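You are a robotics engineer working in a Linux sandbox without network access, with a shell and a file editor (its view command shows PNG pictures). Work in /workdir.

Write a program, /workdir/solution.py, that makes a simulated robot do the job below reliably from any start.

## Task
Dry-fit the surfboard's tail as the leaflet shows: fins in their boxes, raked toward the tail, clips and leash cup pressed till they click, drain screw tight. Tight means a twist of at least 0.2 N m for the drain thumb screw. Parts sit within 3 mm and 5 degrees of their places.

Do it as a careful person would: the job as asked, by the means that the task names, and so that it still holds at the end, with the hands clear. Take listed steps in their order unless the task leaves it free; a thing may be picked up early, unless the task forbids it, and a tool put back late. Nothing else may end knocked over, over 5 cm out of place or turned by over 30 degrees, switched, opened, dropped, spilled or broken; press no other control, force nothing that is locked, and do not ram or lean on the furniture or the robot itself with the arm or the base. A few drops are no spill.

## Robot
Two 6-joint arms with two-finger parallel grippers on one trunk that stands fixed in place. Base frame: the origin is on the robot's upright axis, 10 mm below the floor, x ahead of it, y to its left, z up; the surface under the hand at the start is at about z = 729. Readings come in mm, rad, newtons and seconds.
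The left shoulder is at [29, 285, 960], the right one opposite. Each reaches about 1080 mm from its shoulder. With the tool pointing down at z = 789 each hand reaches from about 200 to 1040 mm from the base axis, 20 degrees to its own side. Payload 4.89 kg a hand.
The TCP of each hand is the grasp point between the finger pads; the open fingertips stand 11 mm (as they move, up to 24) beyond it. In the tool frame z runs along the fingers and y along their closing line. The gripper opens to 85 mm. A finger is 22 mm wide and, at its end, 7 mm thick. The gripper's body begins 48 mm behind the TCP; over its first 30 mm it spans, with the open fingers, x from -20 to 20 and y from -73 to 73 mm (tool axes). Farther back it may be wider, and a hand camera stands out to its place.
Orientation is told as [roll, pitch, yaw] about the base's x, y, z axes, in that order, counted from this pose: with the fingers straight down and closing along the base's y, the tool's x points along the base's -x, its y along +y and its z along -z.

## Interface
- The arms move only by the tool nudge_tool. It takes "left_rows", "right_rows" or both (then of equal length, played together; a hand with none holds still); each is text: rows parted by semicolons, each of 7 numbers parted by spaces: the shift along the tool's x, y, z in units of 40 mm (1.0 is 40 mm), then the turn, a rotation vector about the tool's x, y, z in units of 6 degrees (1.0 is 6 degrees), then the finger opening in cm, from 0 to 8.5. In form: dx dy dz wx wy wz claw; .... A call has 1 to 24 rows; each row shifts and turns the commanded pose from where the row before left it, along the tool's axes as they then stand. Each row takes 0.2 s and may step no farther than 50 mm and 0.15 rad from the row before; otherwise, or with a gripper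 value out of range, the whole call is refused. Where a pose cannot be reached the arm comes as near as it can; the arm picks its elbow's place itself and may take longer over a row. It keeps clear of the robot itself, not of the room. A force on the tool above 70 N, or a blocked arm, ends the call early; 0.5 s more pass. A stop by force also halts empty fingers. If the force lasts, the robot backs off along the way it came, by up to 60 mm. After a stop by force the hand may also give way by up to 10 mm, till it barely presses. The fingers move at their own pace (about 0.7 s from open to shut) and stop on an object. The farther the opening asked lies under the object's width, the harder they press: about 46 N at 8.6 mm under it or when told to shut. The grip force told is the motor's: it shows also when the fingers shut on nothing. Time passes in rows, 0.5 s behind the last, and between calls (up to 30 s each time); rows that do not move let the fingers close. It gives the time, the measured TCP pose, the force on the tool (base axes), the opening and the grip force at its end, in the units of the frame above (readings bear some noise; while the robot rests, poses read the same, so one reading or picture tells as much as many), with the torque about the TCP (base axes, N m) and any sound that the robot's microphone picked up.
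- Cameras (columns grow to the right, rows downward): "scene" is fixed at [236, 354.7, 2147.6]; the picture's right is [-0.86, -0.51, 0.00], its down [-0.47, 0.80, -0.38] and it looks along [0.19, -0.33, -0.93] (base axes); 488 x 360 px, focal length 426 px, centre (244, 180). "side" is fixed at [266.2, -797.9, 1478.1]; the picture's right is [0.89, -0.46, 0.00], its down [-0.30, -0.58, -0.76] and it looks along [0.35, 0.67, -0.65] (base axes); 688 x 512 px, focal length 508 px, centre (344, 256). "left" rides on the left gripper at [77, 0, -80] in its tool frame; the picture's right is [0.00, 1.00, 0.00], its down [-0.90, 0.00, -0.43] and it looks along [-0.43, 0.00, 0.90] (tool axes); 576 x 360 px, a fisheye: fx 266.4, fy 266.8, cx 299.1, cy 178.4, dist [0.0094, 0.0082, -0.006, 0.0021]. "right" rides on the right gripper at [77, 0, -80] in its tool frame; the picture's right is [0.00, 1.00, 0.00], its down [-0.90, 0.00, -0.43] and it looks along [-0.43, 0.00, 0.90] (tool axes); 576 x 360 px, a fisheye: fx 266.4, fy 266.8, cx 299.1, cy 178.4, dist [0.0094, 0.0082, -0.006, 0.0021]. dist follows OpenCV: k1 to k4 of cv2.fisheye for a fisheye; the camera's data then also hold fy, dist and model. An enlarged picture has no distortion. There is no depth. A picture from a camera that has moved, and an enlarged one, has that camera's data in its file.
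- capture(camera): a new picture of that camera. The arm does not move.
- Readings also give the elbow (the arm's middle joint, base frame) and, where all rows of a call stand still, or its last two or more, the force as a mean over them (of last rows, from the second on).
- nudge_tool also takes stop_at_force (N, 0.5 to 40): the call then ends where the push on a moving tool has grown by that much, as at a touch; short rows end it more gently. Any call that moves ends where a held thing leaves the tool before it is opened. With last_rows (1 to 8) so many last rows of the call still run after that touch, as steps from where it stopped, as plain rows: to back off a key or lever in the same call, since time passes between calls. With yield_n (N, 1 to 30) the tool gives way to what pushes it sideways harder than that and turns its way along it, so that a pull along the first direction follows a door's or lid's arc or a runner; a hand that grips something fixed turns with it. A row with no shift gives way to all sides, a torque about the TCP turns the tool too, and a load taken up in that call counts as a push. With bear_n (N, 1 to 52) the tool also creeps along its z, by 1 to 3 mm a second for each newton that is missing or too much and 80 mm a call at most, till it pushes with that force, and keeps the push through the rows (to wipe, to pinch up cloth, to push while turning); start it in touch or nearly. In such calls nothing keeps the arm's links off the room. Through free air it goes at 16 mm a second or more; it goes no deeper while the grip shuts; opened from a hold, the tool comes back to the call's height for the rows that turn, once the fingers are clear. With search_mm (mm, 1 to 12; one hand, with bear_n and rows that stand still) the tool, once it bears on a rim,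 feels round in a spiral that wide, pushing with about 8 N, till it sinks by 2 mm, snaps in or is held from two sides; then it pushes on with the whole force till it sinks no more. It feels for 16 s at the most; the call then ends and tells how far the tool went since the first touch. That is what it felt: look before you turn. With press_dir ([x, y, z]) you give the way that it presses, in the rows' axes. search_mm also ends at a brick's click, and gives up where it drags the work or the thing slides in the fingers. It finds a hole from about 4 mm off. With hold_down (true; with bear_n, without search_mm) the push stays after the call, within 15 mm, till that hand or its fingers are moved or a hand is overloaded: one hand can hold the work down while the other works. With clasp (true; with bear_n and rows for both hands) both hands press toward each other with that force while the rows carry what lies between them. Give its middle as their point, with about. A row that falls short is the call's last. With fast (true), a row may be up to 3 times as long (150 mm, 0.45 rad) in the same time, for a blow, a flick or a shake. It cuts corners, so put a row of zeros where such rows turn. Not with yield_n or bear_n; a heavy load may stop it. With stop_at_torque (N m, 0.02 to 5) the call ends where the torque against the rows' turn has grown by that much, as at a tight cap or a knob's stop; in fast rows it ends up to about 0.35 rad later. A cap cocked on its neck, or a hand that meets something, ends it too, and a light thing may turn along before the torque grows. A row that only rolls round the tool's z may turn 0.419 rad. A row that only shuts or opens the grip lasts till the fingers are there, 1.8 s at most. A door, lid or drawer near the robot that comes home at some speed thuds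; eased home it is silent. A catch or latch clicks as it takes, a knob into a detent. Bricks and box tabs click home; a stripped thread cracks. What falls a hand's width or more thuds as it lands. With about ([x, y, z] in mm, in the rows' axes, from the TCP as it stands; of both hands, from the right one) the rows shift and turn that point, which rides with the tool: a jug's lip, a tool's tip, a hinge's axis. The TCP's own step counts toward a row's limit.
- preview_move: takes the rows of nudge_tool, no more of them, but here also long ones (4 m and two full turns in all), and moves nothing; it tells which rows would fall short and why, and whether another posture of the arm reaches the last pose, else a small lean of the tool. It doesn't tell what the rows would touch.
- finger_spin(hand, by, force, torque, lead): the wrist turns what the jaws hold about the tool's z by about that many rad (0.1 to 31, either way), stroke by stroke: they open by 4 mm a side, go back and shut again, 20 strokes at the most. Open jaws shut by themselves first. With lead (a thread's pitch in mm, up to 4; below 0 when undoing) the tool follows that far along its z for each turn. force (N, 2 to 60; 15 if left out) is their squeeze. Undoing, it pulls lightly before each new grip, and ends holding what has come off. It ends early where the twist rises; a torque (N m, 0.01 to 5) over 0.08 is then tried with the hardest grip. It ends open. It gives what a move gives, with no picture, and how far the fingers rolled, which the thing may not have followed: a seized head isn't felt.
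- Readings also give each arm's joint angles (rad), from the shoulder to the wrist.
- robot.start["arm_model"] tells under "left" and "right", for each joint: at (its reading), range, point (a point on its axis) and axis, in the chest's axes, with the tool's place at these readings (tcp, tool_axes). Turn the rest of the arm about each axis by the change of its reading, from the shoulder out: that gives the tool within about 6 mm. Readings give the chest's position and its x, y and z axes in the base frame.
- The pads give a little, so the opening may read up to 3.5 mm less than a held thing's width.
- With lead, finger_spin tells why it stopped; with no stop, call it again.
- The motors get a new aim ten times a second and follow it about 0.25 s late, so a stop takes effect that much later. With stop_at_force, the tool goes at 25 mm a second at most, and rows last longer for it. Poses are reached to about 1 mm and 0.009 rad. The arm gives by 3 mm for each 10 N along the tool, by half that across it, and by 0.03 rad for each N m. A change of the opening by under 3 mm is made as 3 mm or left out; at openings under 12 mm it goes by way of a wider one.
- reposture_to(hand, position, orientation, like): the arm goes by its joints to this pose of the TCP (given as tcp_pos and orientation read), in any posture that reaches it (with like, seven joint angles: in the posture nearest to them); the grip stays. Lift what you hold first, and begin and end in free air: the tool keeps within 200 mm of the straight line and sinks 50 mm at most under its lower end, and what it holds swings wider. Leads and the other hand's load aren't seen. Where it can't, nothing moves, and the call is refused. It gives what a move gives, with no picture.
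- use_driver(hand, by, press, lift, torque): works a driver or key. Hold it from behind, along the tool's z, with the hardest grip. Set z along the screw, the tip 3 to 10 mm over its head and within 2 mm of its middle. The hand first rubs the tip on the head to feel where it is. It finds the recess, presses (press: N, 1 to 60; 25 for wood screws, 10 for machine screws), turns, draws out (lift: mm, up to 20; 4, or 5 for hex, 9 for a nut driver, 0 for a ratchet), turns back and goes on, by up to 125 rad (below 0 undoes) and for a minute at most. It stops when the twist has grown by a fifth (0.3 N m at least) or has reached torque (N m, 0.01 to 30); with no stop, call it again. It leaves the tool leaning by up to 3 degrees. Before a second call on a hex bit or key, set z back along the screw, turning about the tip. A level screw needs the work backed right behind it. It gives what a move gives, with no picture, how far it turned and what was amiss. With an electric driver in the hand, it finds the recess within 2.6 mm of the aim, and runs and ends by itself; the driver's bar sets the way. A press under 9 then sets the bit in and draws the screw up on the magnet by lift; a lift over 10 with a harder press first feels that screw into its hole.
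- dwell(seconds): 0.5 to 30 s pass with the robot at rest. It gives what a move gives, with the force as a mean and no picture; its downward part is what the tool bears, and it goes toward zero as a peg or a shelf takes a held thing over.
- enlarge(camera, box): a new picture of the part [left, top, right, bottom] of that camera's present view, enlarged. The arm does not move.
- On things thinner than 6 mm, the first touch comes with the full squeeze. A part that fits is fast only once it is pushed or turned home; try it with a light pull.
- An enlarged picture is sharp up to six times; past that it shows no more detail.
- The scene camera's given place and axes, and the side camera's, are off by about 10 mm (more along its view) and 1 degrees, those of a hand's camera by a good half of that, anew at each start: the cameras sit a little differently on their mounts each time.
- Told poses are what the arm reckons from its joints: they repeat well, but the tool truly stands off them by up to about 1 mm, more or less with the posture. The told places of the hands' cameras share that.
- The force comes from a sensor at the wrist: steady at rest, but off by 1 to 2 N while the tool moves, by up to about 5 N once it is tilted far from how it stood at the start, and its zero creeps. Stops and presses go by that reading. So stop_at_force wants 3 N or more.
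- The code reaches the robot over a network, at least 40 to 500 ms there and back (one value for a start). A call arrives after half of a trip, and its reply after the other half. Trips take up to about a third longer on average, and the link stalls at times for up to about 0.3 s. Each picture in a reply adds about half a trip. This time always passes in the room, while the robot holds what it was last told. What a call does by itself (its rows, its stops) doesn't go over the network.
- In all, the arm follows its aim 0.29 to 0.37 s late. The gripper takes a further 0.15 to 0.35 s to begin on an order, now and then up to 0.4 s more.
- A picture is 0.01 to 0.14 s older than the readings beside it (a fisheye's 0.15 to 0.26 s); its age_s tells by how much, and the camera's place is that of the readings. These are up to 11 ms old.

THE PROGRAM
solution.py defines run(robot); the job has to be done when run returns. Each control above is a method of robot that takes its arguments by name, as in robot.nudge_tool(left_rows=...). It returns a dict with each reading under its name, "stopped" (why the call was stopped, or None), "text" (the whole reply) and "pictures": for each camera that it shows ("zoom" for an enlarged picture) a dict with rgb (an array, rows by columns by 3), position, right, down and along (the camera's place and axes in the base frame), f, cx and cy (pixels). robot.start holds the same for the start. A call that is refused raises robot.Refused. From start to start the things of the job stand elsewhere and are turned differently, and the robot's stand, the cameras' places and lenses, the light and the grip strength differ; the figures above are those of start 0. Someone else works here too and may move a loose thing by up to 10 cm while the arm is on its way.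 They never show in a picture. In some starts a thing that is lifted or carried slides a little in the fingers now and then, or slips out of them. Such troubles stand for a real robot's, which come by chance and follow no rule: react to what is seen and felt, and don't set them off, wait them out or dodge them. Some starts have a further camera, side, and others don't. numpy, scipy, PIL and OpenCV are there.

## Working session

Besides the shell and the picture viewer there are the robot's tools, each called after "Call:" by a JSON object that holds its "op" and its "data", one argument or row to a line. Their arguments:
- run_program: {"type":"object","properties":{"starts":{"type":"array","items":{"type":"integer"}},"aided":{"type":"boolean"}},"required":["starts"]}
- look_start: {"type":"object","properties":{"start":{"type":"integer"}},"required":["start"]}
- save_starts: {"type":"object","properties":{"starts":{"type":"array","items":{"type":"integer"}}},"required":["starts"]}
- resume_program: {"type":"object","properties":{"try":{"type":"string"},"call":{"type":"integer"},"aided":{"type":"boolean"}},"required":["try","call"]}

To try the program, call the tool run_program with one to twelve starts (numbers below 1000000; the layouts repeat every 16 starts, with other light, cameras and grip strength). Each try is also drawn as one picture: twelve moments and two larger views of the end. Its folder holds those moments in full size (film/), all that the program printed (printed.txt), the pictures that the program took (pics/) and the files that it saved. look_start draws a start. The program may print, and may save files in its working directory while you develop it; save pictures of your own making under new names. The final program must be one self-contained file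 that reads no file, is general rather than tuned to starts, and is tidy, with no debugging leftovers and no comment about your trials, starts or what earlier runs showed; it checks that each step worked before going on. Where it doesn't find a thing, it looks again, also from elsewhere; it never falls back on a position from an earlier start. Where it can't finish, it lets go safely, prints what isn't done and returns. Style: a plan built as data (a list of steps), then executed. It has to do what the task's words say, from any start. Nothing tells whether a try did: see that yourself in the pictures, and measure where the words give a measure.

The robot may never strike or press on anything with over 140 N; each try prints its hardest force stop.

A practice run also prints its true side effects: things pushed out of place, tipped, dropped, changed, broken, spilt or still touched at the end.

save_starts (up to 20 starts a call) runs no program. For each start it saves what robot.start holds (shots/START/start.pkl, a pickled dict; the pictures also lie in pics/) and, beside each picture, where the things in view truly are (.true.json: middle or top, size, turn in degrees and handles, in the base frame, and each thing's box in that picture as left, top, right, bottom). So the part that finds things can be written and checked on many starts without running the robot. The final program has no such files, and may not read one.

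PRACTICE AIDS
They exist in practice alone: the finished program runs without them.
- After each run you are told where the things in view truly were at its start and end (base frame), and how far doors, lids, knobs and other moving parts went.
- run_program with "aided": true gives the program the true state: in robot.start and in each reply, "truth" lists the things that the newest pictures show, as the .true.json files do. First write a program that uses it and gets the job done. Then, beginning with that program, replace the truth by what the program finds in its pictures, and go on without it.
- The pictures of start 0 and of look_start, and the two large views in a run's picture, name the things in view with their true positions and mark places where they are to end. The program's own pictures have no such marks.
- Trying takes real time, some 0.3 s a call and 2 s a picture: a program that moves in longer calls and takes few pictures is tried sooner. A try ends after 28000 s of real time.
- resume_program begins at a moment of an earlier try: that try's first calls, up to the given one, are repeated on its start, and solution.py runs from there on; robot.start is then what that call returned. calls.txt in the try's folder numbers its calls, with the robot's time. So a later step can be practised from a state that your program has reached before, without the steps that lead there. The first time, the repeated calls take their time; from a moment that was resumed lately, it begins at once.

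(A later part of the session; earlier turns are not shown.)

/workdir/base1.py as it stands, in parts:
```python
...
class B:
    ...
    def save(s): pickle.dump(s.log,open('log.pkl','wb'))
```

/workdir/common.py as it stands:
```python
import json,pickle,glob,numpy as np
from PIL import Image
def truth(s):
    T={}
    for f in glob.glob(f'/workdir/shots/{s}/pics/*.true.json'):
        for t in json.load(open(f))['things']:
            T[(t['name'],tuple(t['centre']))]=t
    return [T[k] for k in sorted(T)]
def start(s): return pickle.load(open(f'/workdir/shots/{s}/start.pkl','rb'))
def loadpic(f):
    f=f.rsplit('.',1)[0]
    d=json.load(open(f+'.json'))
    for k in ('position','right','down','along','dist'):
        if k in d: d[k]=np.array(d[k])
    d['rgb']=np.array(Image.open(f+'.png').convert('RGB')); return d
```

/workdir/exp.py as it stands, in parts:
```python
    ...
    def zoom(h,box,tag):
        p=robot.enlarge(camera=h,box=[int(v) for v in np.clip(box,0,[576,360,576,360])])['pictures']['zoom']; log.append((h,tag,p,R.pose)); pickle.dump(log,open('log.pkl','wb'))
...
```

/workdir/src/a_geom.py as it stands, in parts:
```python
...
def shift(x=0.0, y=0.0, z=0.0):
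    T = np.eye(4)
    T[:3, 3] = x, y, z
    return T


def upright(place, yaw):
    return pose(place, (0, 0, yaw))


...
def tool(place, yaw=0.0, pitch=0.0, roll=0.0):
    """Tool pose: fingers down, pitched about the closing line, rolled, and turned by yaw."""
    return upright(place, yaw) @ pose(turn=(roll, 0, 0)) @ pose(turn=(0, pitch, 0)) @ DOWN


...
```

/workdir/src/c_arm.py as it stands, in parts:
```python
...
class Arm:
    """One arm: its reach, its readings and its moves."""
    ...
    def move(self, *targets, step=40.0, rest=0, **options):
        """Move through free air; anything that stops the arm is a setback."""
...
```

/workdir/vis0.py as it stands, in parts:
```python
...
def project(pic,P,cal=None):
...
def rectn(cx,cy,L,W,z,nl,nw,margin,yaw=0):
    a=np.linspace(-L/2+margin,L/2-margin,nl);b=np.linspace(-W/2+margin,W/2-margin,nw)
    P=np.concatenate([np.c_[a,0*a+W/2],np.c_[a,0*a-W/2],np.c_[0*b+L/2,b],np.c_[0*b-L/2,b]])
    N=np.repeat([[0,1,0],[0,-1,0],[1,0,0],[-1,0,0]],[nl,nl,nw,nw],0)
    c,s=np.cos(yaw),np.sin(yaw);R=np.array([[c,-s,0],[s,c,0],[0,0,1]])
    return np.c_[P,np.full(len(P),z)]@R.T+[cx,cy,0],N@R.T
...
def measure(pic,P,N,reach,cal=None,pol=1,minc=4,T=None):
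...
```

View /workdir/v/a.png

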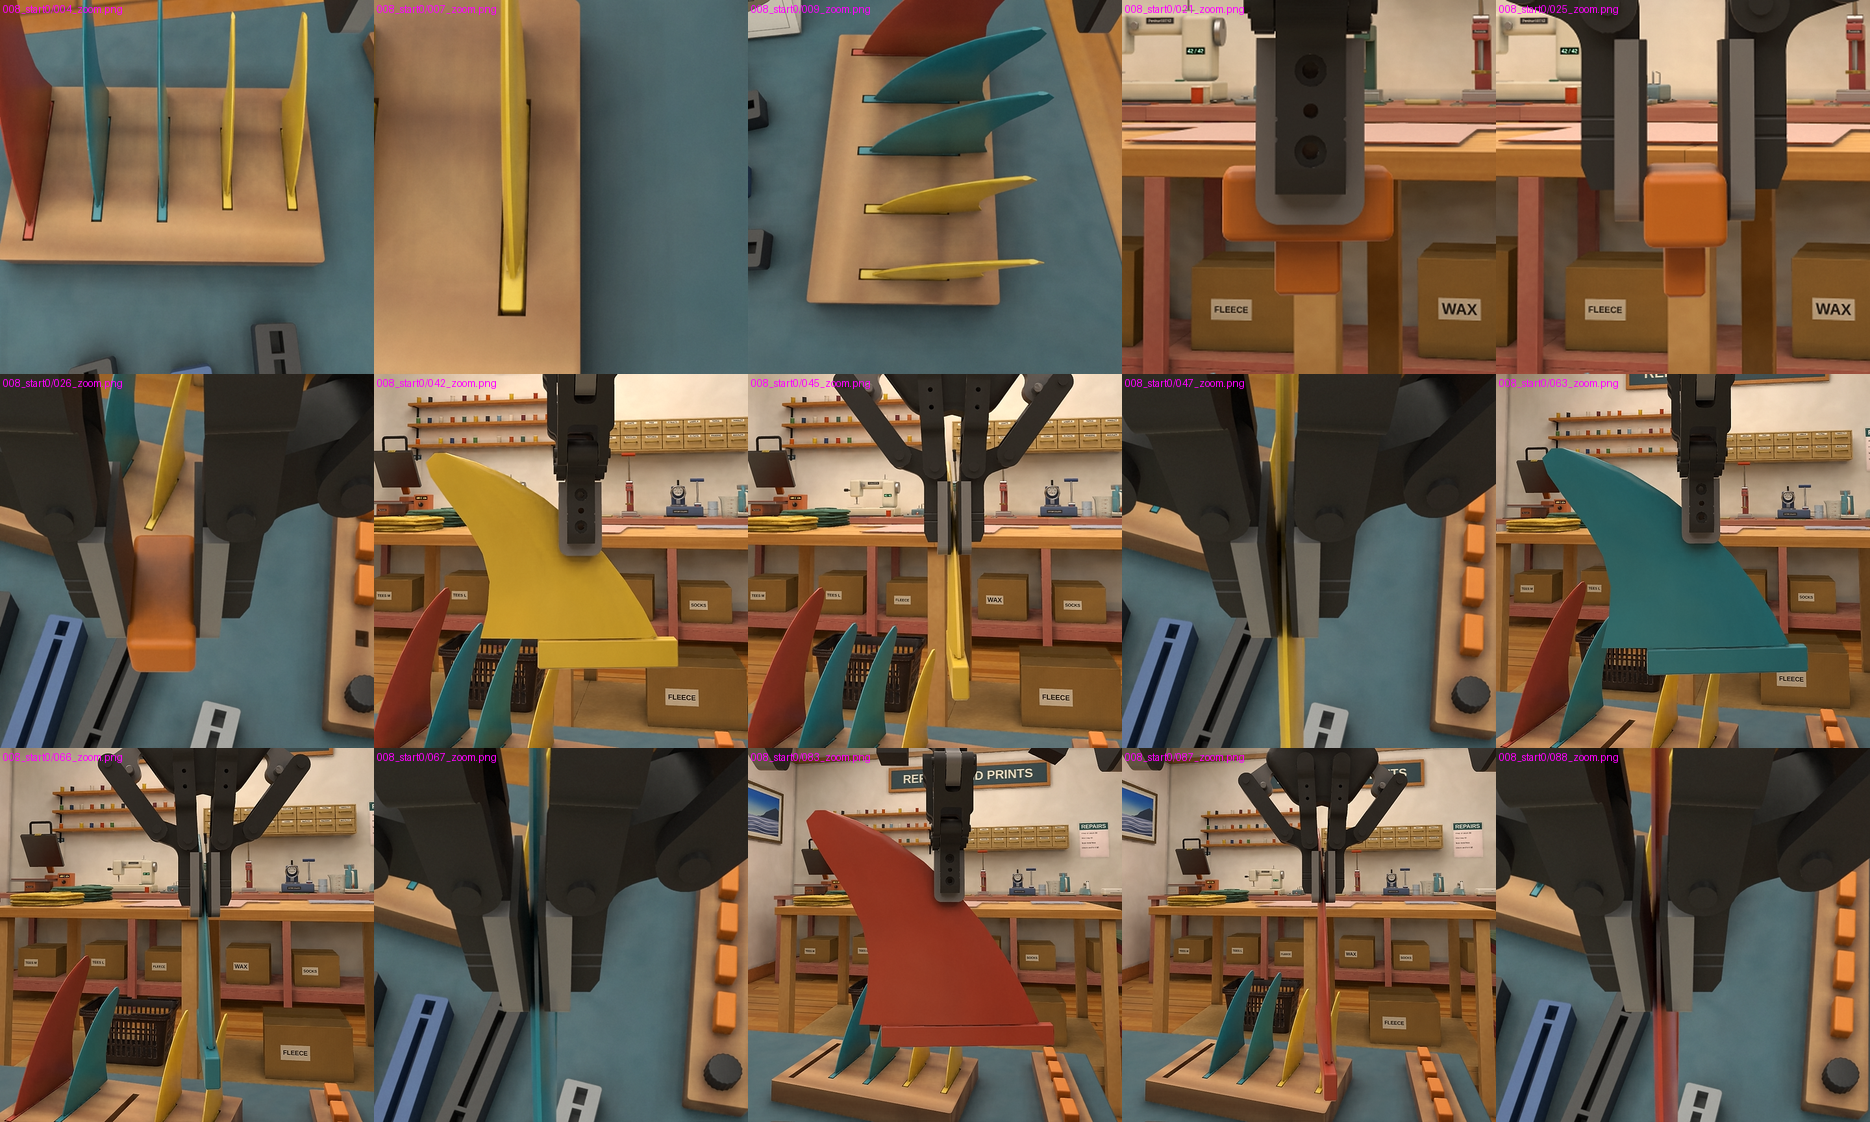

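```bash
cd /workdir; cat > dims.py <<'EOF'
import pickle,glob
from vis0 import *
from common import *
np.set_printoptions(precision=2,suppress=True,linewidth=200)
s=1.0405
CL=np.array([4.273,-0.528,1.663,-0.008,-0.015,-0.004]);CR=np.array([-7.0,2.2,0.3,0.009,0.003,-0.006])
L=pickle.load(open('runs/008_start0/log.pkl','rb'))
ims=[]
def plane(p,T,axis,x0,x1,z0,z1,res,off=0):
    Z,X=np.meshgrid(np.arange(z0,z1,res),np.arange(x0,x1,res),indexing='ij')
    Q=np.stack([X,0*X+off,Z] if axis==0 else [0*X+off,X,Z],-1)@T[:3,:3].T+T[:3,3]
    uv=project(p,Q,CL).astype(np.float32); return cv2.remap(p['rgb'],uv[...,0],uv[...,1],cv2.INTER_LINEAR)
def grid(im,x0,z0,res,d):
    im=im.copy()
    for x in range(int(np.ceil(x0/d))*d,int(x0+im.shape[1]*res),d):
        c=int((x-x0)/res); im[::4,c]=(0,255,0); cv2.putText(im,str(x),(c+1,10),0,.3,(0,0,255))
    for z in range(int(np.ceil(z0/d))*d,int(z0+im.shape[0]*res),d):
        c=int((z-z0)/res); im[c,::4]=(0,255,0); cv2.putText(im,str(z),(0,c+8),0,.3,(0,0,255))
    return im
for name in ('small','large','keel'):
    h,t,p,T=[l for l in L if l[1]==name+'_held'][0]
    res=.35; im=plane(p,T,0,-130,100,-70,150,res)
    im2=plane(p,T,0,-130,100,-70,150,res,3.6)
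    ims.append(grid(im,-130,-70,res,20))
    for k,I in enumerate((im,im2)):
        f=I.astype(float)+5; ch=f/f.sum(2,keepdims=True); c=ch[int(110/res),int(110/res)]
        m=(np.linalg.norm(ch-c,axis=2)<.05).astype(np.uint8); m=cv2.morphologyEx(m,cv2.MORPH_CLOSE,np.ones((5,5))); m=cv2.morphologyEx(m,cv2.MORPH_OPEN,np.ones((7,7)))
        C=max(cv2.findContours(m,0,1)[0],key=cv2.contourArea)
        print(name,k,((cv2.approxPolyDP(C,2,True)[:,0]*res+[-130,-70])/s).round(1).tolist())
h,t,p,T=[l for l in L if l[1]=='clip_held'][0]; ims.append(grid(plane(p,T,0,-30,30,-15,45,.1,6),-30,-15,.1,5))
h,t,p,T=[l for l in L if l[1]=='clip_held'][1]; ims.append(grid(plane(p,T,1,-30,30,-15,45,.1,7),-30,-15,.1,5))
h,t,p,T=[l for l in L if l[1]=='keel_held'][1]; ims.append(grid(plane(p,T,1,-80,80,-120,40,.25,5),-80,-120,.25,10))
M=np.zeros((1280,1980,3),np.uint8)
for k,i in enumerate(ims): M[k//3*640:k//3*640+i.shape[0],k%3*660:k%3*660+i.shape[1]]=i
Image.fromarray(M).save('v/a.png')
Z=sorted(glob.glob('runs/007_start0/pics/*zoom.png'))
for k,(c,yaw,Ln) in enumerate((((717,-176),-99,166),((652,-201),-106,136),((582,-120),-104,116))):
    p=loadpic(Z[2*k])
    def model(x):
        parts=[rectn(0,0,x[3],x[4],0,30,8,4),rectn(0,0,x[5],x[6],0,30,6,1.5),rectn(x[7],0,x[8],x[9],0,8,6,1.5),rectn(-x[7],0,x[8],x[9],0,8,6,1.5)]
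        R=Rot.from_euler('z',x[2]).as_matrix()
        return np.concatenate([q[0] for q in parts])@R.T+[x[0],x[1],754.2],np.concatenate([q[1] for q in parts])@R.T,np.r_[np.zeros(76),np.ones(72+56)]
    x=np.array([*c,np.radians(yaw),Ln*s,31.2,(Ln-46)*s,8.2,(Ln/2-12)*s,14.5,9.5])
    for reach in (4,3,2,2):
        P,N,pol=model(x); m=measure(p,P,N,reach,CR,pol,minc=2)
        x=least_squares(lambda x:((project(p,model(x)[0][m[0]],CR)-m[1][m[0]])*m[2][m[0]]).sum(1),x,loss='cauchy',f_scale=.5).x
    print(x,x[3:]/s)
EOF
python3 dims.py
```

```text
small 0 [[-75.8, -22.9], [-73.5, -14.8], [-60.7, 2.0], [-60.0, 4.4], [-59.0, 4.4], [-58.7, 6.1], [-56.7, 7.4], [-56.7, 9.8], [-54.6, 10.4], [-45.9, 26.6], [-45.2, 34.3], [-43.9, 36.3], [-43.9, 43.1], [-46.9, 65.3], [-31.1, 64.6], [-20.3, 65.6], [-19.0, 66.6], [-19.0, 78.7], [-14.9, 79.7], [-14.6, 81.7], [-15.6, 86.4], [-17.0, 87.5], [-18.6, 92.5], [-18.6, 95.9], [-20.7, 98.6], [-23.4, 117.7], [-12.9, 117.4], [-12.9, 114.7], [-17.0, 111.3], [-17.3, 108.3], [-13.3, 105.3], [-11.9, 102.9], [-10.9, 89.8], [-8.6, 79.7], [50.6, 79.0], [50.0, 67.3], [39.5, 66.3], [39.5, 63.6], [33.2, 49.8], [23.7, 35.3], [19.4, 31.6], [14.0, 23.5], [11.6, 23.5], [8.6, 25.2], [-4.9, 25.2], [-8.6, 22.9], [-9.6, 20.5], [-9.6, 2.0], [-16.6, -4.0], [-35.5, -15.5], [-42.5, -18.2], [-46.2, -17.8], [-66.1, -26.6], [-72.1, -26.6]]
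small 1 [[-74.8, -22.9], [-72.8, -14.8], [-60.0, 2.0], [-59.3, 4.4], [-58.3, 4.4], [-58.0, 6.1], [-56.0, 7.4], [-56.0, 9.4], [-55.0, 9.4], [-52.6, 12.8], [-44.9, 28.9], [-43.5, 42.7], [-46.6, 64.6], [-26.0, 63.9], [-19.0, 65.6], [-19.7, 77.4], [-14.9, 78.7], [-14.6, 80.7], [-20.7, 97.5], [-23.0, 116.0], [-12.9, 116.0], [-12.9, 113.0], [-17.0, 109.7], [-17.0, 107.0], [-15.6, 104.9], [-12.6, 103.6], [-11.2, 90.8], [-8.9, 78.7], [50.0, 77.7], [50.0, 69.0], [49.0, 65.9], [38.9, 65.6], [38.5, 61.9], [32.8, 49.4], [23.1, 34.6], [19.0, 31.3], [13.6, 23.2], [11.3, 23.2], [8.6, 24.9], [-4.9, 24.9], [-8.6, 22.5], [-9.6, 20.5], [-9.6, 2.0], [-14.9, -2.7], [-34.1, -14.8], [-44.2, -18.8], [-48.6, -18.8], [-64.4, -25.9], [-71.1, -26.6]]
large 0 [[-88.3, -24.9], [-88.3, -22.2], [-85.6, -15.5], [-61.4, 16.8], [-53.3, 31.3], [-48.9, 47.1], [-49.6, 64.6], [-57.0, 73.0], [-57.0, 75.3], [-65.7, 93.5], [-72.1, 112.3], [-76.2, 131.2], [-73.8, 131.2], [-72.1, 129.5], [-72.5, 124.5], [-67.8, 113.0], [-65.1, 111.0], [-53.6, 111.3], [-54.6, 104.9], [-56.3, 103.9], [-56.3, 94.2], [-54.6, 84.8], [-50.9, 81.4], [-29.4, 81.4], [-28.1, 83.4], [-27.4, 96.2], [48.0, 95.5], [60.7, 94.5], [60.7, 83.1], [58.7, 81.1], [50.6, 81.1], [39.2, 59.2], [18.0, 29.9], [12.0, 24.2], [7.3, 24.9], [5.2, 26.9], [-1.8, 27.2], [-8.6, 22.9], [-9.9, 18.2], [-9.6, 4.4], [-16.6, -1.7], [-34.5, -12.8], [-38.8, -12.4], [-39.2, -14.1], [-41.9, -14.5], [-41.9, -16.8], [-49.9, -20.2], [-54.3, -19.8], [-77.2, -29.6], [-83.9, -29.6]]
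large 1 [[-87.6, -24.6], [-87.6, -22.2], [-84.6, -14.8], [-61.4, 15.8], [-53.6, 29.3], [-48.6, 46.4], [-49.3, 63.9], [-54.3, 70.6], [-56.0, 71.3], [-65.1, 92.2], [-71.5, 111.0], [-75.5, 130.2], [-73.5, 130.2], [-70.8, 127.8], [-71.5, 123.8], [-68.1, 114.0], [-65.7, 111.0], [-63.0, 110.0], [-53.3, 110.0], [-54.0, 102.6], [-55.3, 102.3], [-54.0, 95.9], [-54.3, 86.1], [-53.0, 82.7], [-50.3, 80.4], [-29.1, 80.7], [-28.1, 81.7], [-27.4, 94.9], [59.7, 93.5], [59.7, 82.1], [57.7, 80.1], [50.0, 80.4], [48.0, 76.0], [45.9, 76.0], [44.9, 78.7], [40.9, 77.4], [40.9, 69.3], [42.9, 68.3], [41.2, 62.9], [30.8, 46.8], [15.0, 26.9], [11.6, 23.9], [6.2, 24.9], [4.9, 26.6], [-2.8, 26.6], [-8.9, 22.2], [-9.9, 19.5], [-9.6, 4.7], [-17.0, -2.0], [-42.5, -17.2], [-50.6, -20.5], [-54.3, -19.8], [-75.2, -28.9], [-82.9, -29.3]]
keel 0 [[-97.4, -39.0], [-100.7, -34.6], [-97.4, -20.5], [-95.7, -19.8], [-92.3, -13.5], [-90.0, -11.1], [-88.6, -6.7], [-82.2, 3.7], [-79.5, 5.0], [-75.8, 11.8], [-70.8, 17.5], [-59.0, 41.7], [-54.3, 64.6], [-56.0, 76.0], [-55.0, 85.8], [-59.7, 107.6], [-45.6, 108.0], [-45.2, 109.3], [-42.5, 109.3], [-42.2, 111.0], [-45.2, 112.0], [-44.2, 122.4], [-16.6, 123.1], [-15.3, 122.1], [74.2, 122.1], [74.5, 110.7], [62.4, 110.0], [63.4, 106.0], [53.3, 85.1], [52.7, 80.4], [50.6, 79.7], [45.3, 70.3], [44.6, 66.9], [42.6, 65.9], [22.1, 35.3], [12.3, 24.2], [-5.2, 24.6], [-8.6, 22.5], [-9.9, 19.8], [-9.9, 2.0], [-16.0, -3.7], [-21.7, -7.7], [-27.1, -8.4], [-35.1, -12.1], [-50.9, -22.9], [-65.7, -29.3], [-68.1, -29.3], [-80.9, -37.0], [-81.2, -38.3], [-82.9, -38.3], [-86.3, -40.7], [-94.0, -41.4]]
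keel 1 [[-95.0, -40.0], [-99.7, -34.3], [-96.3, -20.5], [-90.0, -12.1], [-89.6, -9.8], [-88.6, -9.4], [-82.2, 2.7], [-79.2, 4.7], [-74.8, 12.1], [-70.4, 17.2], [-58.7, 41.0], [-54.0, 62.2], [-54.6, 74.3], [-56.0, 76.7], [-56.0, 79.4], [-54.6, 79.7], [-54.6, 85.1], [-59.0, 106.6], [-45.2, 107.0], [-44.5, 120.8], [-33.1, 121.8], [73.2, 120.8], [73.2, 109.3], [62.1, 108.6], [62.4, 104.6], [52.7, 84.4], [51.3, 79.4], [48.3, 76.4], [43.9, 66.3], [41.9, 65.3], [21.7, 35.0], [12.0, 23.9], [-5.2, 24.6], [-9.2, 21.5], [-9.9, 2.0], [-21.7, -7.7], [-26.7, -8.4], [-34.5, -11.8], [-48.9, -21.9], [-60.7, -27.6], [-68.4, -29.9], [-82.2, -38.7], [-88.3, -41.0]]
[ 717.86 -176.3    -1.74  171.81   30.77  124.76    7.95   73.64   14.66    9.49] [165.12  29.58 119.9    7.64  70.77  14.09   9.12]
[ 653.25 -201.33   -1.86  140.26   30.41   93.67    8.     58.05   14.75    9.61] [134.8   29.23  90.02   7.68  55.79  14.17   9.24]
[ 583.21 -120.11   -1.82  120.15   31.     72.91    7.91   47.73   14.66    9.52] [115.48  29.79  70.07   7.6   45.87  14.09   9.15]
```

View /workdir/v/a.png

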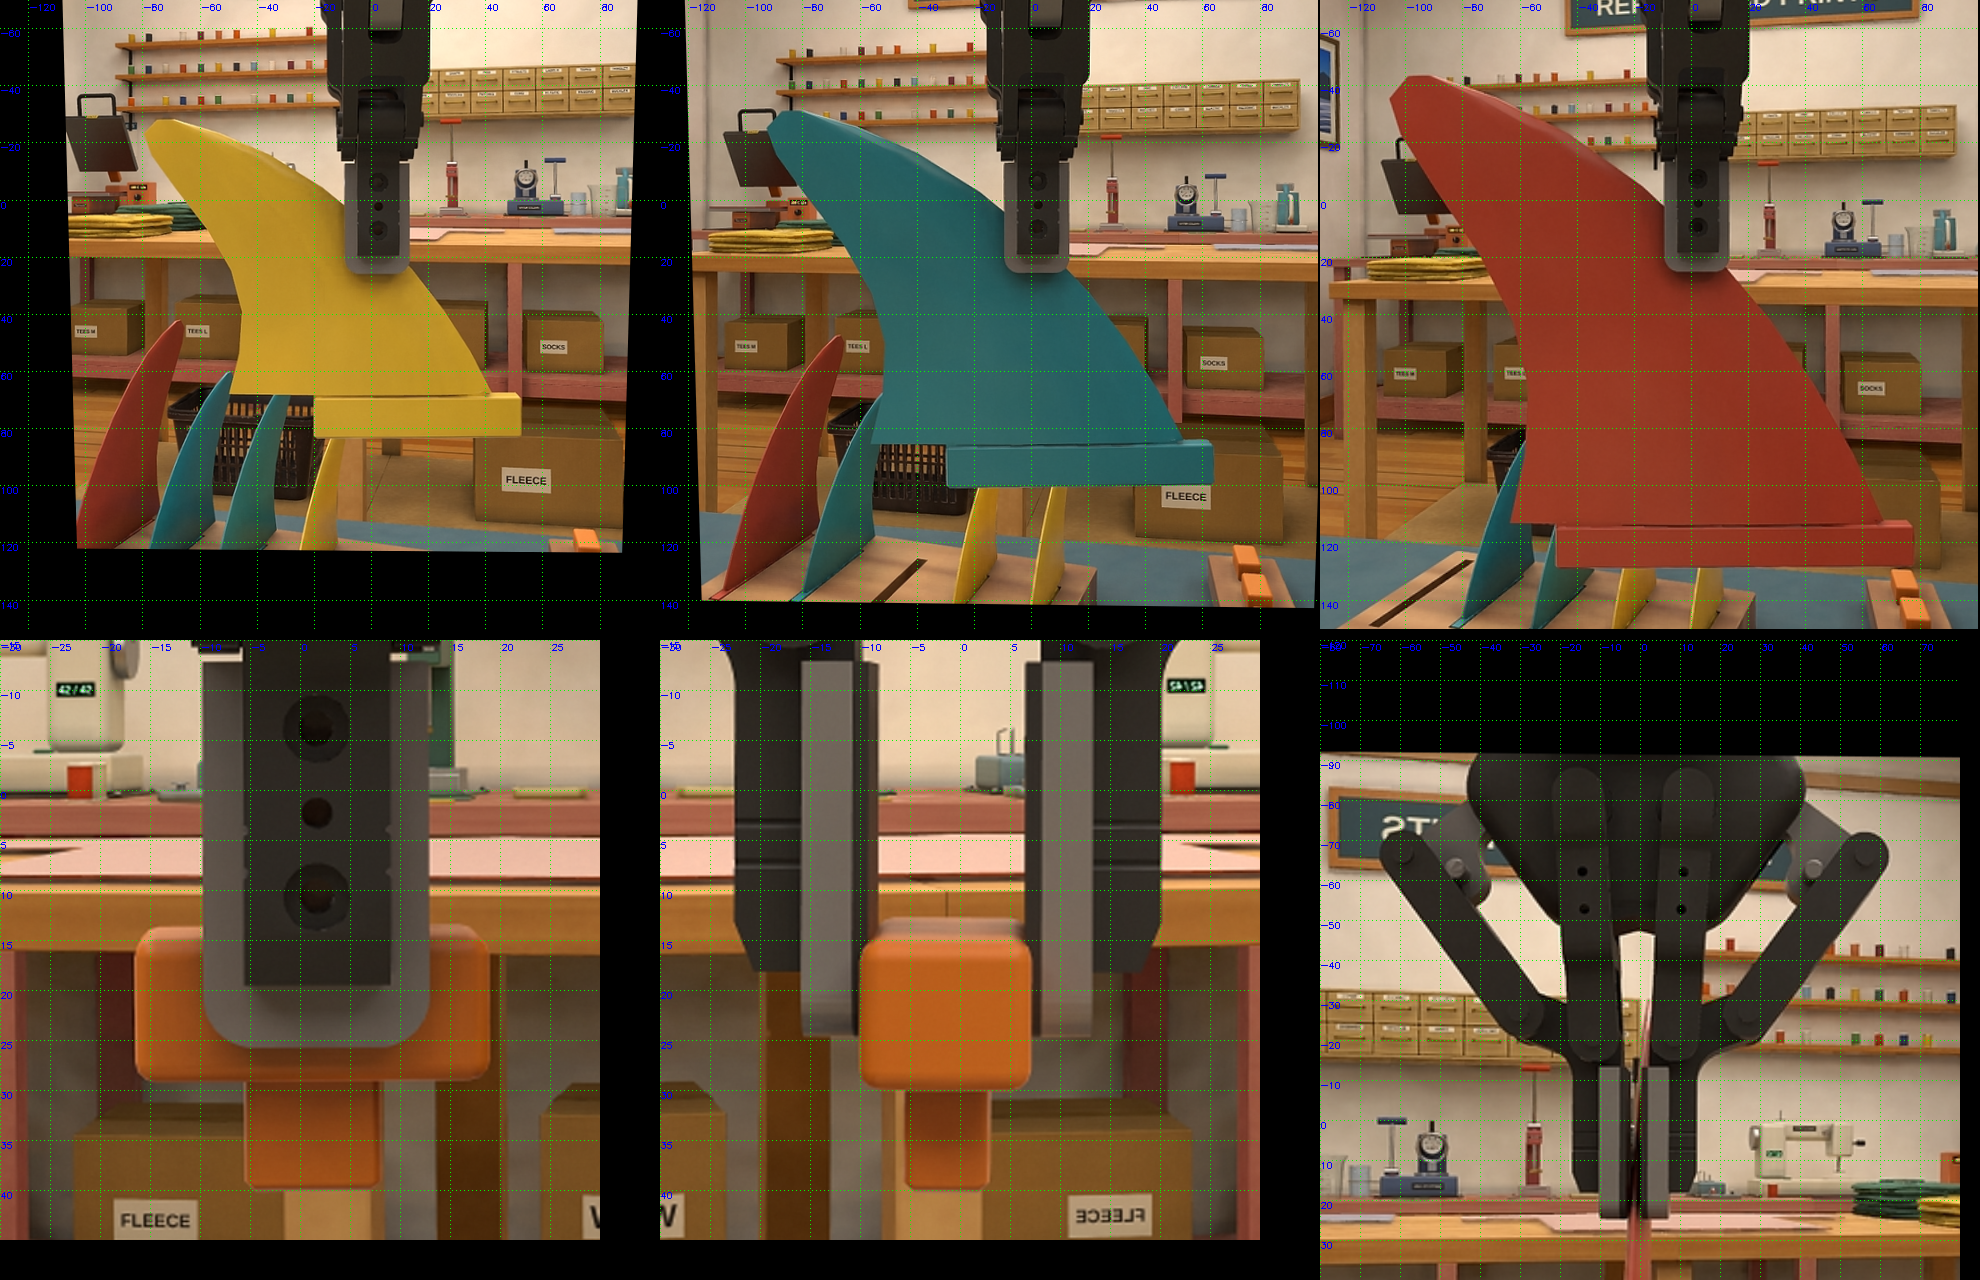

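```bash
cd /workdir; cat > exp.py <<'EOF'
import pickle
np.set_printoptions(precision=2,suppress=True,linewidth=160)
def run(robot):
    L=Arm(robot,'left'); log=[]
    A=tool([611,124,880],-1.76); L.move(A,rest=2)
    rng=np.random.default_rng(0)
    D=[(0,0,0)]*3+[(0,.3*k,0) for k in (1,2,3,4,5,4,3,2,1,0)]+[(.3*k,0,0) for k in (1,2,3,4,5,4,3,2,1,0)]+[(0,0,-3*k) for k in (1,2,3,4,2,0)]
    for d in D:
        L.move(shift(*d)@A)
        p=robot.enlarge(camera='left',box=[200,40,400,240])['pictures']['zoom']
        log.append((d,L.pose,p))
    for k in (1,2,3,4,5,6,4,2,0):
        L.move(A@upright((0,0,0),-0.002*k))
        p=robot.enlarge(camera='left',box=[200,40,400,240])['pictures']['zoom']
        log.append(((0,0,0,2*k),L.pose,p))
    pickle.dump(log,open('log.pkl','wb'))
EOF
cat src/a_geom.py src/c_arm.py exp.py > solution.py
```

```text
(no output)
```

Call:
{"op": "run_program", "data": {
  "starts": [0]
}}

```text
start 0: the program ran to its end; ended at 52 s after 77 calls; force stops 0; side effects: none; picture: runs/009_start0/film.png
truly, at the start (base frame, mm): long fin box middle [717.0, -176.0, 742.0], turned -99.0 degrees; keel fin middle [767.0, -476.0, 829.0], turned 71.0 degrees; short fin box middle [582.0, -120.0, 742.0], turned -104.0 degrees; small side fin middle [563.0, -405.0, 799.0], turned 71.0 degrees; short fin box middle [836.0, -208.0, 742.0], turned -103.0 degrees; small side fin middle [614.0, -423.0, 799.0], turned 71.0 degrees; medium fin box middle [777.0, -218.0, 742.0], turned -95.0 degrees; large side fin middle [665.0, -442.0, 809.0], turned 71.0 degrees; medium fin box middle [652.0, -201.0, 742.0], turned -106.0 degrees; large side fin middle [716.0, -460.0, 809.0], turned 71.0 degrees; drain collar middle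 [534.0, -110.0, 742.0], turned -125.0 degrees; lock clip middle [412.0, -450.0, 752.0], turned -99.0 degrees; lock clip middle [421.0, -399.0, 752.0], turned -99.0 degrees; lock clip middle [429.0, -347.0, 752.0], turned -99.0 degrees; lock clip middle [437.0, -296.0, 752.0], turned -99.0 degrees; lock clip middle [445.0, -244.0, 752.0], turned -99.0 degrees
truly, at the end (base frame, mm): long fin box middle [717.0, -176.0, 742.0], turned -99.0 degrees; keel fin middle [767.0, -476.0, 829.0], turned 71.0 degrees; short fin box middle [582.0, -120.0, 742.0], turned -104.0 degrees; small side fin middle [563.0, -405.0, 799.0], turned 71.0 degrees; short fin box middle [836.0, -208.0, 742.0], turned -103.0 degrees; small side fin middle [614.0, -423.0, 799.0], turned 71.0 degrees; medium fin box middle [777.0, -218.0, 742.0], turned -95.0 degrees; large side fin middle [665.0, -442.0, 809.0], turned 71.0 degrees; medium fin box middle [652.0, -201.0, 742.0], turned -106.0 degrees; large side fin middle [716.0, -460.0, 809.0], turned 71.0 degrees; drain collar middle [534.0, -110.0, 742.0], turned -125.0 degrees; lock clip middle [412.0, -450.0, 752.0], turned -99.0 degrees; lock clip middle [421.0, -399.0, 752.0], turned -99.0 degrees; lock clip middle [429.0, -347.0, 752.0], turned -99.0 degrees; lock clip middle [437.0, -296.0, 752.0], turned -99.0 degrees; lock clip middle [445.0, -244.0, 752.0], turned -99.0 degrees
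```

```bash
cd /workdir; cat > an1.py <<'EOF'
import pickle,glob
from vis0 import *
np.set_printoptions(precision=2,suppress=True,linewidth=200,sign=' ',floatmode='fixed')
CL=np.array([4.273,-0.528,1.663,-0.008,-0.015,-0.004])
L=pickle.load(open(sorted(glob.glob('runs/*'))[-1]+'/log.pkl','rb'))
x=np.array([612.7,123.6,np.radians(78.9)]);first=None
for d,T,p in L:
    mod=lambda x:rectn(x[0],x[1],121.55,32.05,812.1,40,16,4,x[2])
    for reach in (8,3,2):
        m=measure(p,*mod(x),reach,CL,minc=8)
        x=least_squares(lambda x:((project(p,mod(x)[0][m[0]],CL)-m[1][m[0]])*m[2][m[0]]).sum(1),x,loss='cauchy',f_scale=.5).x
    yc=np.arctan2(p['right'][1],p['right'][0]);yt=np.arctan2(T[1,1],T[0,1])
    v=np.r_[T[:3,3],yt*1e3,p['position'],yc*1e3,p['position'][:2]-x[:2],(yc-x[2])*1e3]
    if first is None: first=v
    v=v-first; print(np.array(d,float),'tcp',v[:4],'cam',v[4:8],'seen',v[8:])
EOF
python3 an1.py
```

```text
[ 0.00  0.00  0.00] tcp [ 0.00  0.00  0.00  0.00] cam [ 0.00  0.00  0.00  0.00] seen [ 0.00  0.00  0.00]
[ 0.00  0.00  0.00] tcp [ 0.00  0.00  0.00  0.00] cam [ 0.00  0.10  0.00  0.00] seen [ 0.00  0.01  0.04]
[ 0.00  0.00  0.00] tcp [ 0.00  0.00  0.00  0.00] cam [ 0.00  0.10  0.00  0.00] seen [ 0.00  0.00  0.02]
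[ 0.00  0.30  0.00] tcp [ 0.00  0.00  0.00  0.00] cam [ 0.00  0.00  0.00  0.00] seen [ 0.00 -0.00  0.02]
[ 0.00  0.60  0.00] tcp [ 0.00  0.00  0.00  0.00] cam [ 0.00  0.10  0.00  0.00] seen [ 0.00  0.00 -0.00]
[ 0.00  0.90  0.00] tcp [ 0.20  1.20  0.00  0.00] cam [ 0.30  1.10 -0.20  0.10] seen [ 0.22  1.34  0.03]
[ 0.00  1.20  0.00] tcp [ 0.10  1.00  0.00  0.00] cam [ 0.30  1.00 -0.20  0.00] seen [ 0.14  0.94 -0.02]
[ 0.00  1.50  0.00] tcp [ 0.10  1.00  0.00  0.00] cam [ 0.30  1.00 -0.20  0.00] seen [ 0.13  0.94 -0.02]
[ 0.00  1.20  0.00] tcp [ 0.10  1.00  0.00  0.00] cam [ 0.30  1.00 -0.20  0.00] seen [ 0.13  0.93  0.01]
[ 0.00  0.90  0.00] tcp [ 0.10  1.00  0.00  0.00] cam [ 0.30  1.00 -0.20  0.00] seen [ 0.13  0.94  0.04]
[ 0.00  0.60  0.00] tcp [ 0.10  1.00  0.00  0.00] cam [ 0.30  1.00 -0.20  0.00] seen [ 0.13  0.94  0.05]
[ 0.00  0.30  0.00] tcp [ 0.10  1.00  0.00  0.00] cam [ 0.30  1.00 -0.20  0.00] seen [ 0.13  0.94  0.02]
[ 0.00  0.00  0.00] tcp [ 0.70  0.10  0.10  0.00] cam [ 0.60  0.40 -0.10 -0.10] seen [ 0.74  0.01 -0.02]
[ 0.30  0.00  0.00] tcp [ 0.70  0.10  0.10  0.00] cam [ 0.60  0.40 -0.10  0.00] seen [ 0.70  0.08  0.06]
[ 0.60  0.00  0.00] tcp [ 0.70  0.10  0.10  0.00] cam [ 0.60  0.40 -0.10  0.00] seen [ 0.69  0.07  0.04]
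[ 0.90  0.00  0.00] tcp [ 0.70  0.10  0.10  0.00] cam [ 0.60  0.40 -0.10  0.00] seen [ 0.71  0.08  0.03]
[ 1.20  0.00  0.00] tcp [ 1.60  0.70  0.10  0.00] cam [ 1.50  0.70 -0.20  0.10] seen [ 1.58  0.61  0.15]
[ 1.50  0.00  0.00] tcp [ 1.60  0.60  0.10  0.00] cam [ 1.50  0.70 -0.20  0.10] seen [ 1.55  0.58  0.04]
[ 1.20  0.00  0.00] tcp [ 1.60  0.60  0.10  0.00] cam [ 1.50  0.70 -0.20  0.10] seen [ 1.55  0.60  0.06]
[ 0.90  0.00  0.00] tcp [ 1.60  0.60  0.10  0.00] cam [ 1.50  0.70 -0.20  0.10] seen [ 1.55  0.58  0.06]
[ 0.60  0.00  0.00] tcp [ 0.50 -0.10 -0.30  0.00] cam [ 0.90  0.30  0.10 -0.20] seen [ 0.68  0.05  0.06]
[ 0.30  0.00  0.00] tcp [ 0.50 -0.10 -0.30  0.00] cam [ 0.90  0.30  0.10 -0.10] seen [ 0.70  0.07  0.01]
[ 0.00  0.00  0.00] tcp [ 0.50 -0.10 -0.30  0.00] cam [ 0.90  0.30  0.10 -0.10] seen [ 0.70  0.07  0.03]
[ 0.00  0.00 -3.00] tcp [ 0.70 -0.10 -3.30  0.00] cam [ 0.50  0.20 -2.80 -0.10] seen [ 0.75  0.11  0.13]
[ 0.00  0.00 -6.00] tcp [ 0.50  0.20 -5.90  0.00] cam [ 0.60  0.10 -5.70 -0.20] seen [ 0.66  0.09 -0.03]
[ 0.00  0.00 -9.00] tcp [ 0.60  0.20 -9.00  0.00] cam [ 0.60  0.10 -9.00  0.00] seen [ 0.63  0.13  0.06]
[  0.00   0.00 -12.00] tcp [  0.60   0.10 -11.70   0.00] cam [  0.40   0.10 -11.80   0.31] seen [ 0.51  0.15 -0.11]
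[ 0.00  0.00 -6.00] tcp [ 0.50  0.20 -5.50  0.00] cam [ 0.60  0.30 -5.30 -0.20] seen [ 0.62  0.16 -0.31]
[ 0.00  0.00  0.00] tcp [ 0.50 -0.10  0.50  0.00] cam [ 0.60  0.40  0.50 -0.10] seen [ 0.62  0.16  0.00]
[ 0.00  0.00  0.00  2.00] tcp [ 0.50 -0.10  0.50  0.00] cam [ 0.60  0.40  0.40 -0.10] seen [ 0.58  0.14  0.01]
[ 0.00  0.00  0.00  4.00] tcp [ 0.50 -0.10  0.50  0.00] cam [ 0.60  0.40  0.40 -0.10] seen [ 0.58  0.14  0.00]
[ 0.00  0.00  0.00  6.00] tcp [ 0.50 -0.10  0.50  0.00] cam [ 0.60  0.40  0.40 -0.10] seen [ 0.56  0.14  0.02]
[ 0.00  0.00  0.00  8.00] tcp [ 0.50 -0.10  0.50  9.00] cam [-0.10  0.50  0.40  8.55] seen [-0.07  0.25  8.98]
[  0.00   0.00   0.00  10.00] tcp [ 0.50 -0.10  0.50  9.00] cam [-0.10  0.50  0.40  8.35] seen [-0.07  0.23  8.81]
[  0.00   0.00   0.00  12.00] tcp [ 0.50 -0.10  0.50  9.00] cam [-0.10  0.50  0.40  8.45] seen [-0.06  0.24  8.85]
[ 0.00  0.00  0.00  8.00] tcp [ 0.50 -0.10  0.50  9.00] cam [-0.10  0.50  0.40  8.35] seen [-0.06  0.25  8.79]
[ 0.00  0.00  0.00  4.00] tcp [ 0.50 -0.10  0.60  0.00] cam [ 0.60  0.10  0.50 -0.10] seen [ 0.55  0.17  0.37]
[ 0.00  0.00  0.00  0.00] tcp [ 0.50 -0.10  0.50  0.00] cam [ 0.60  0.10  0.50  0.10] seen [ 0.53  0.18 -0.01]
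```

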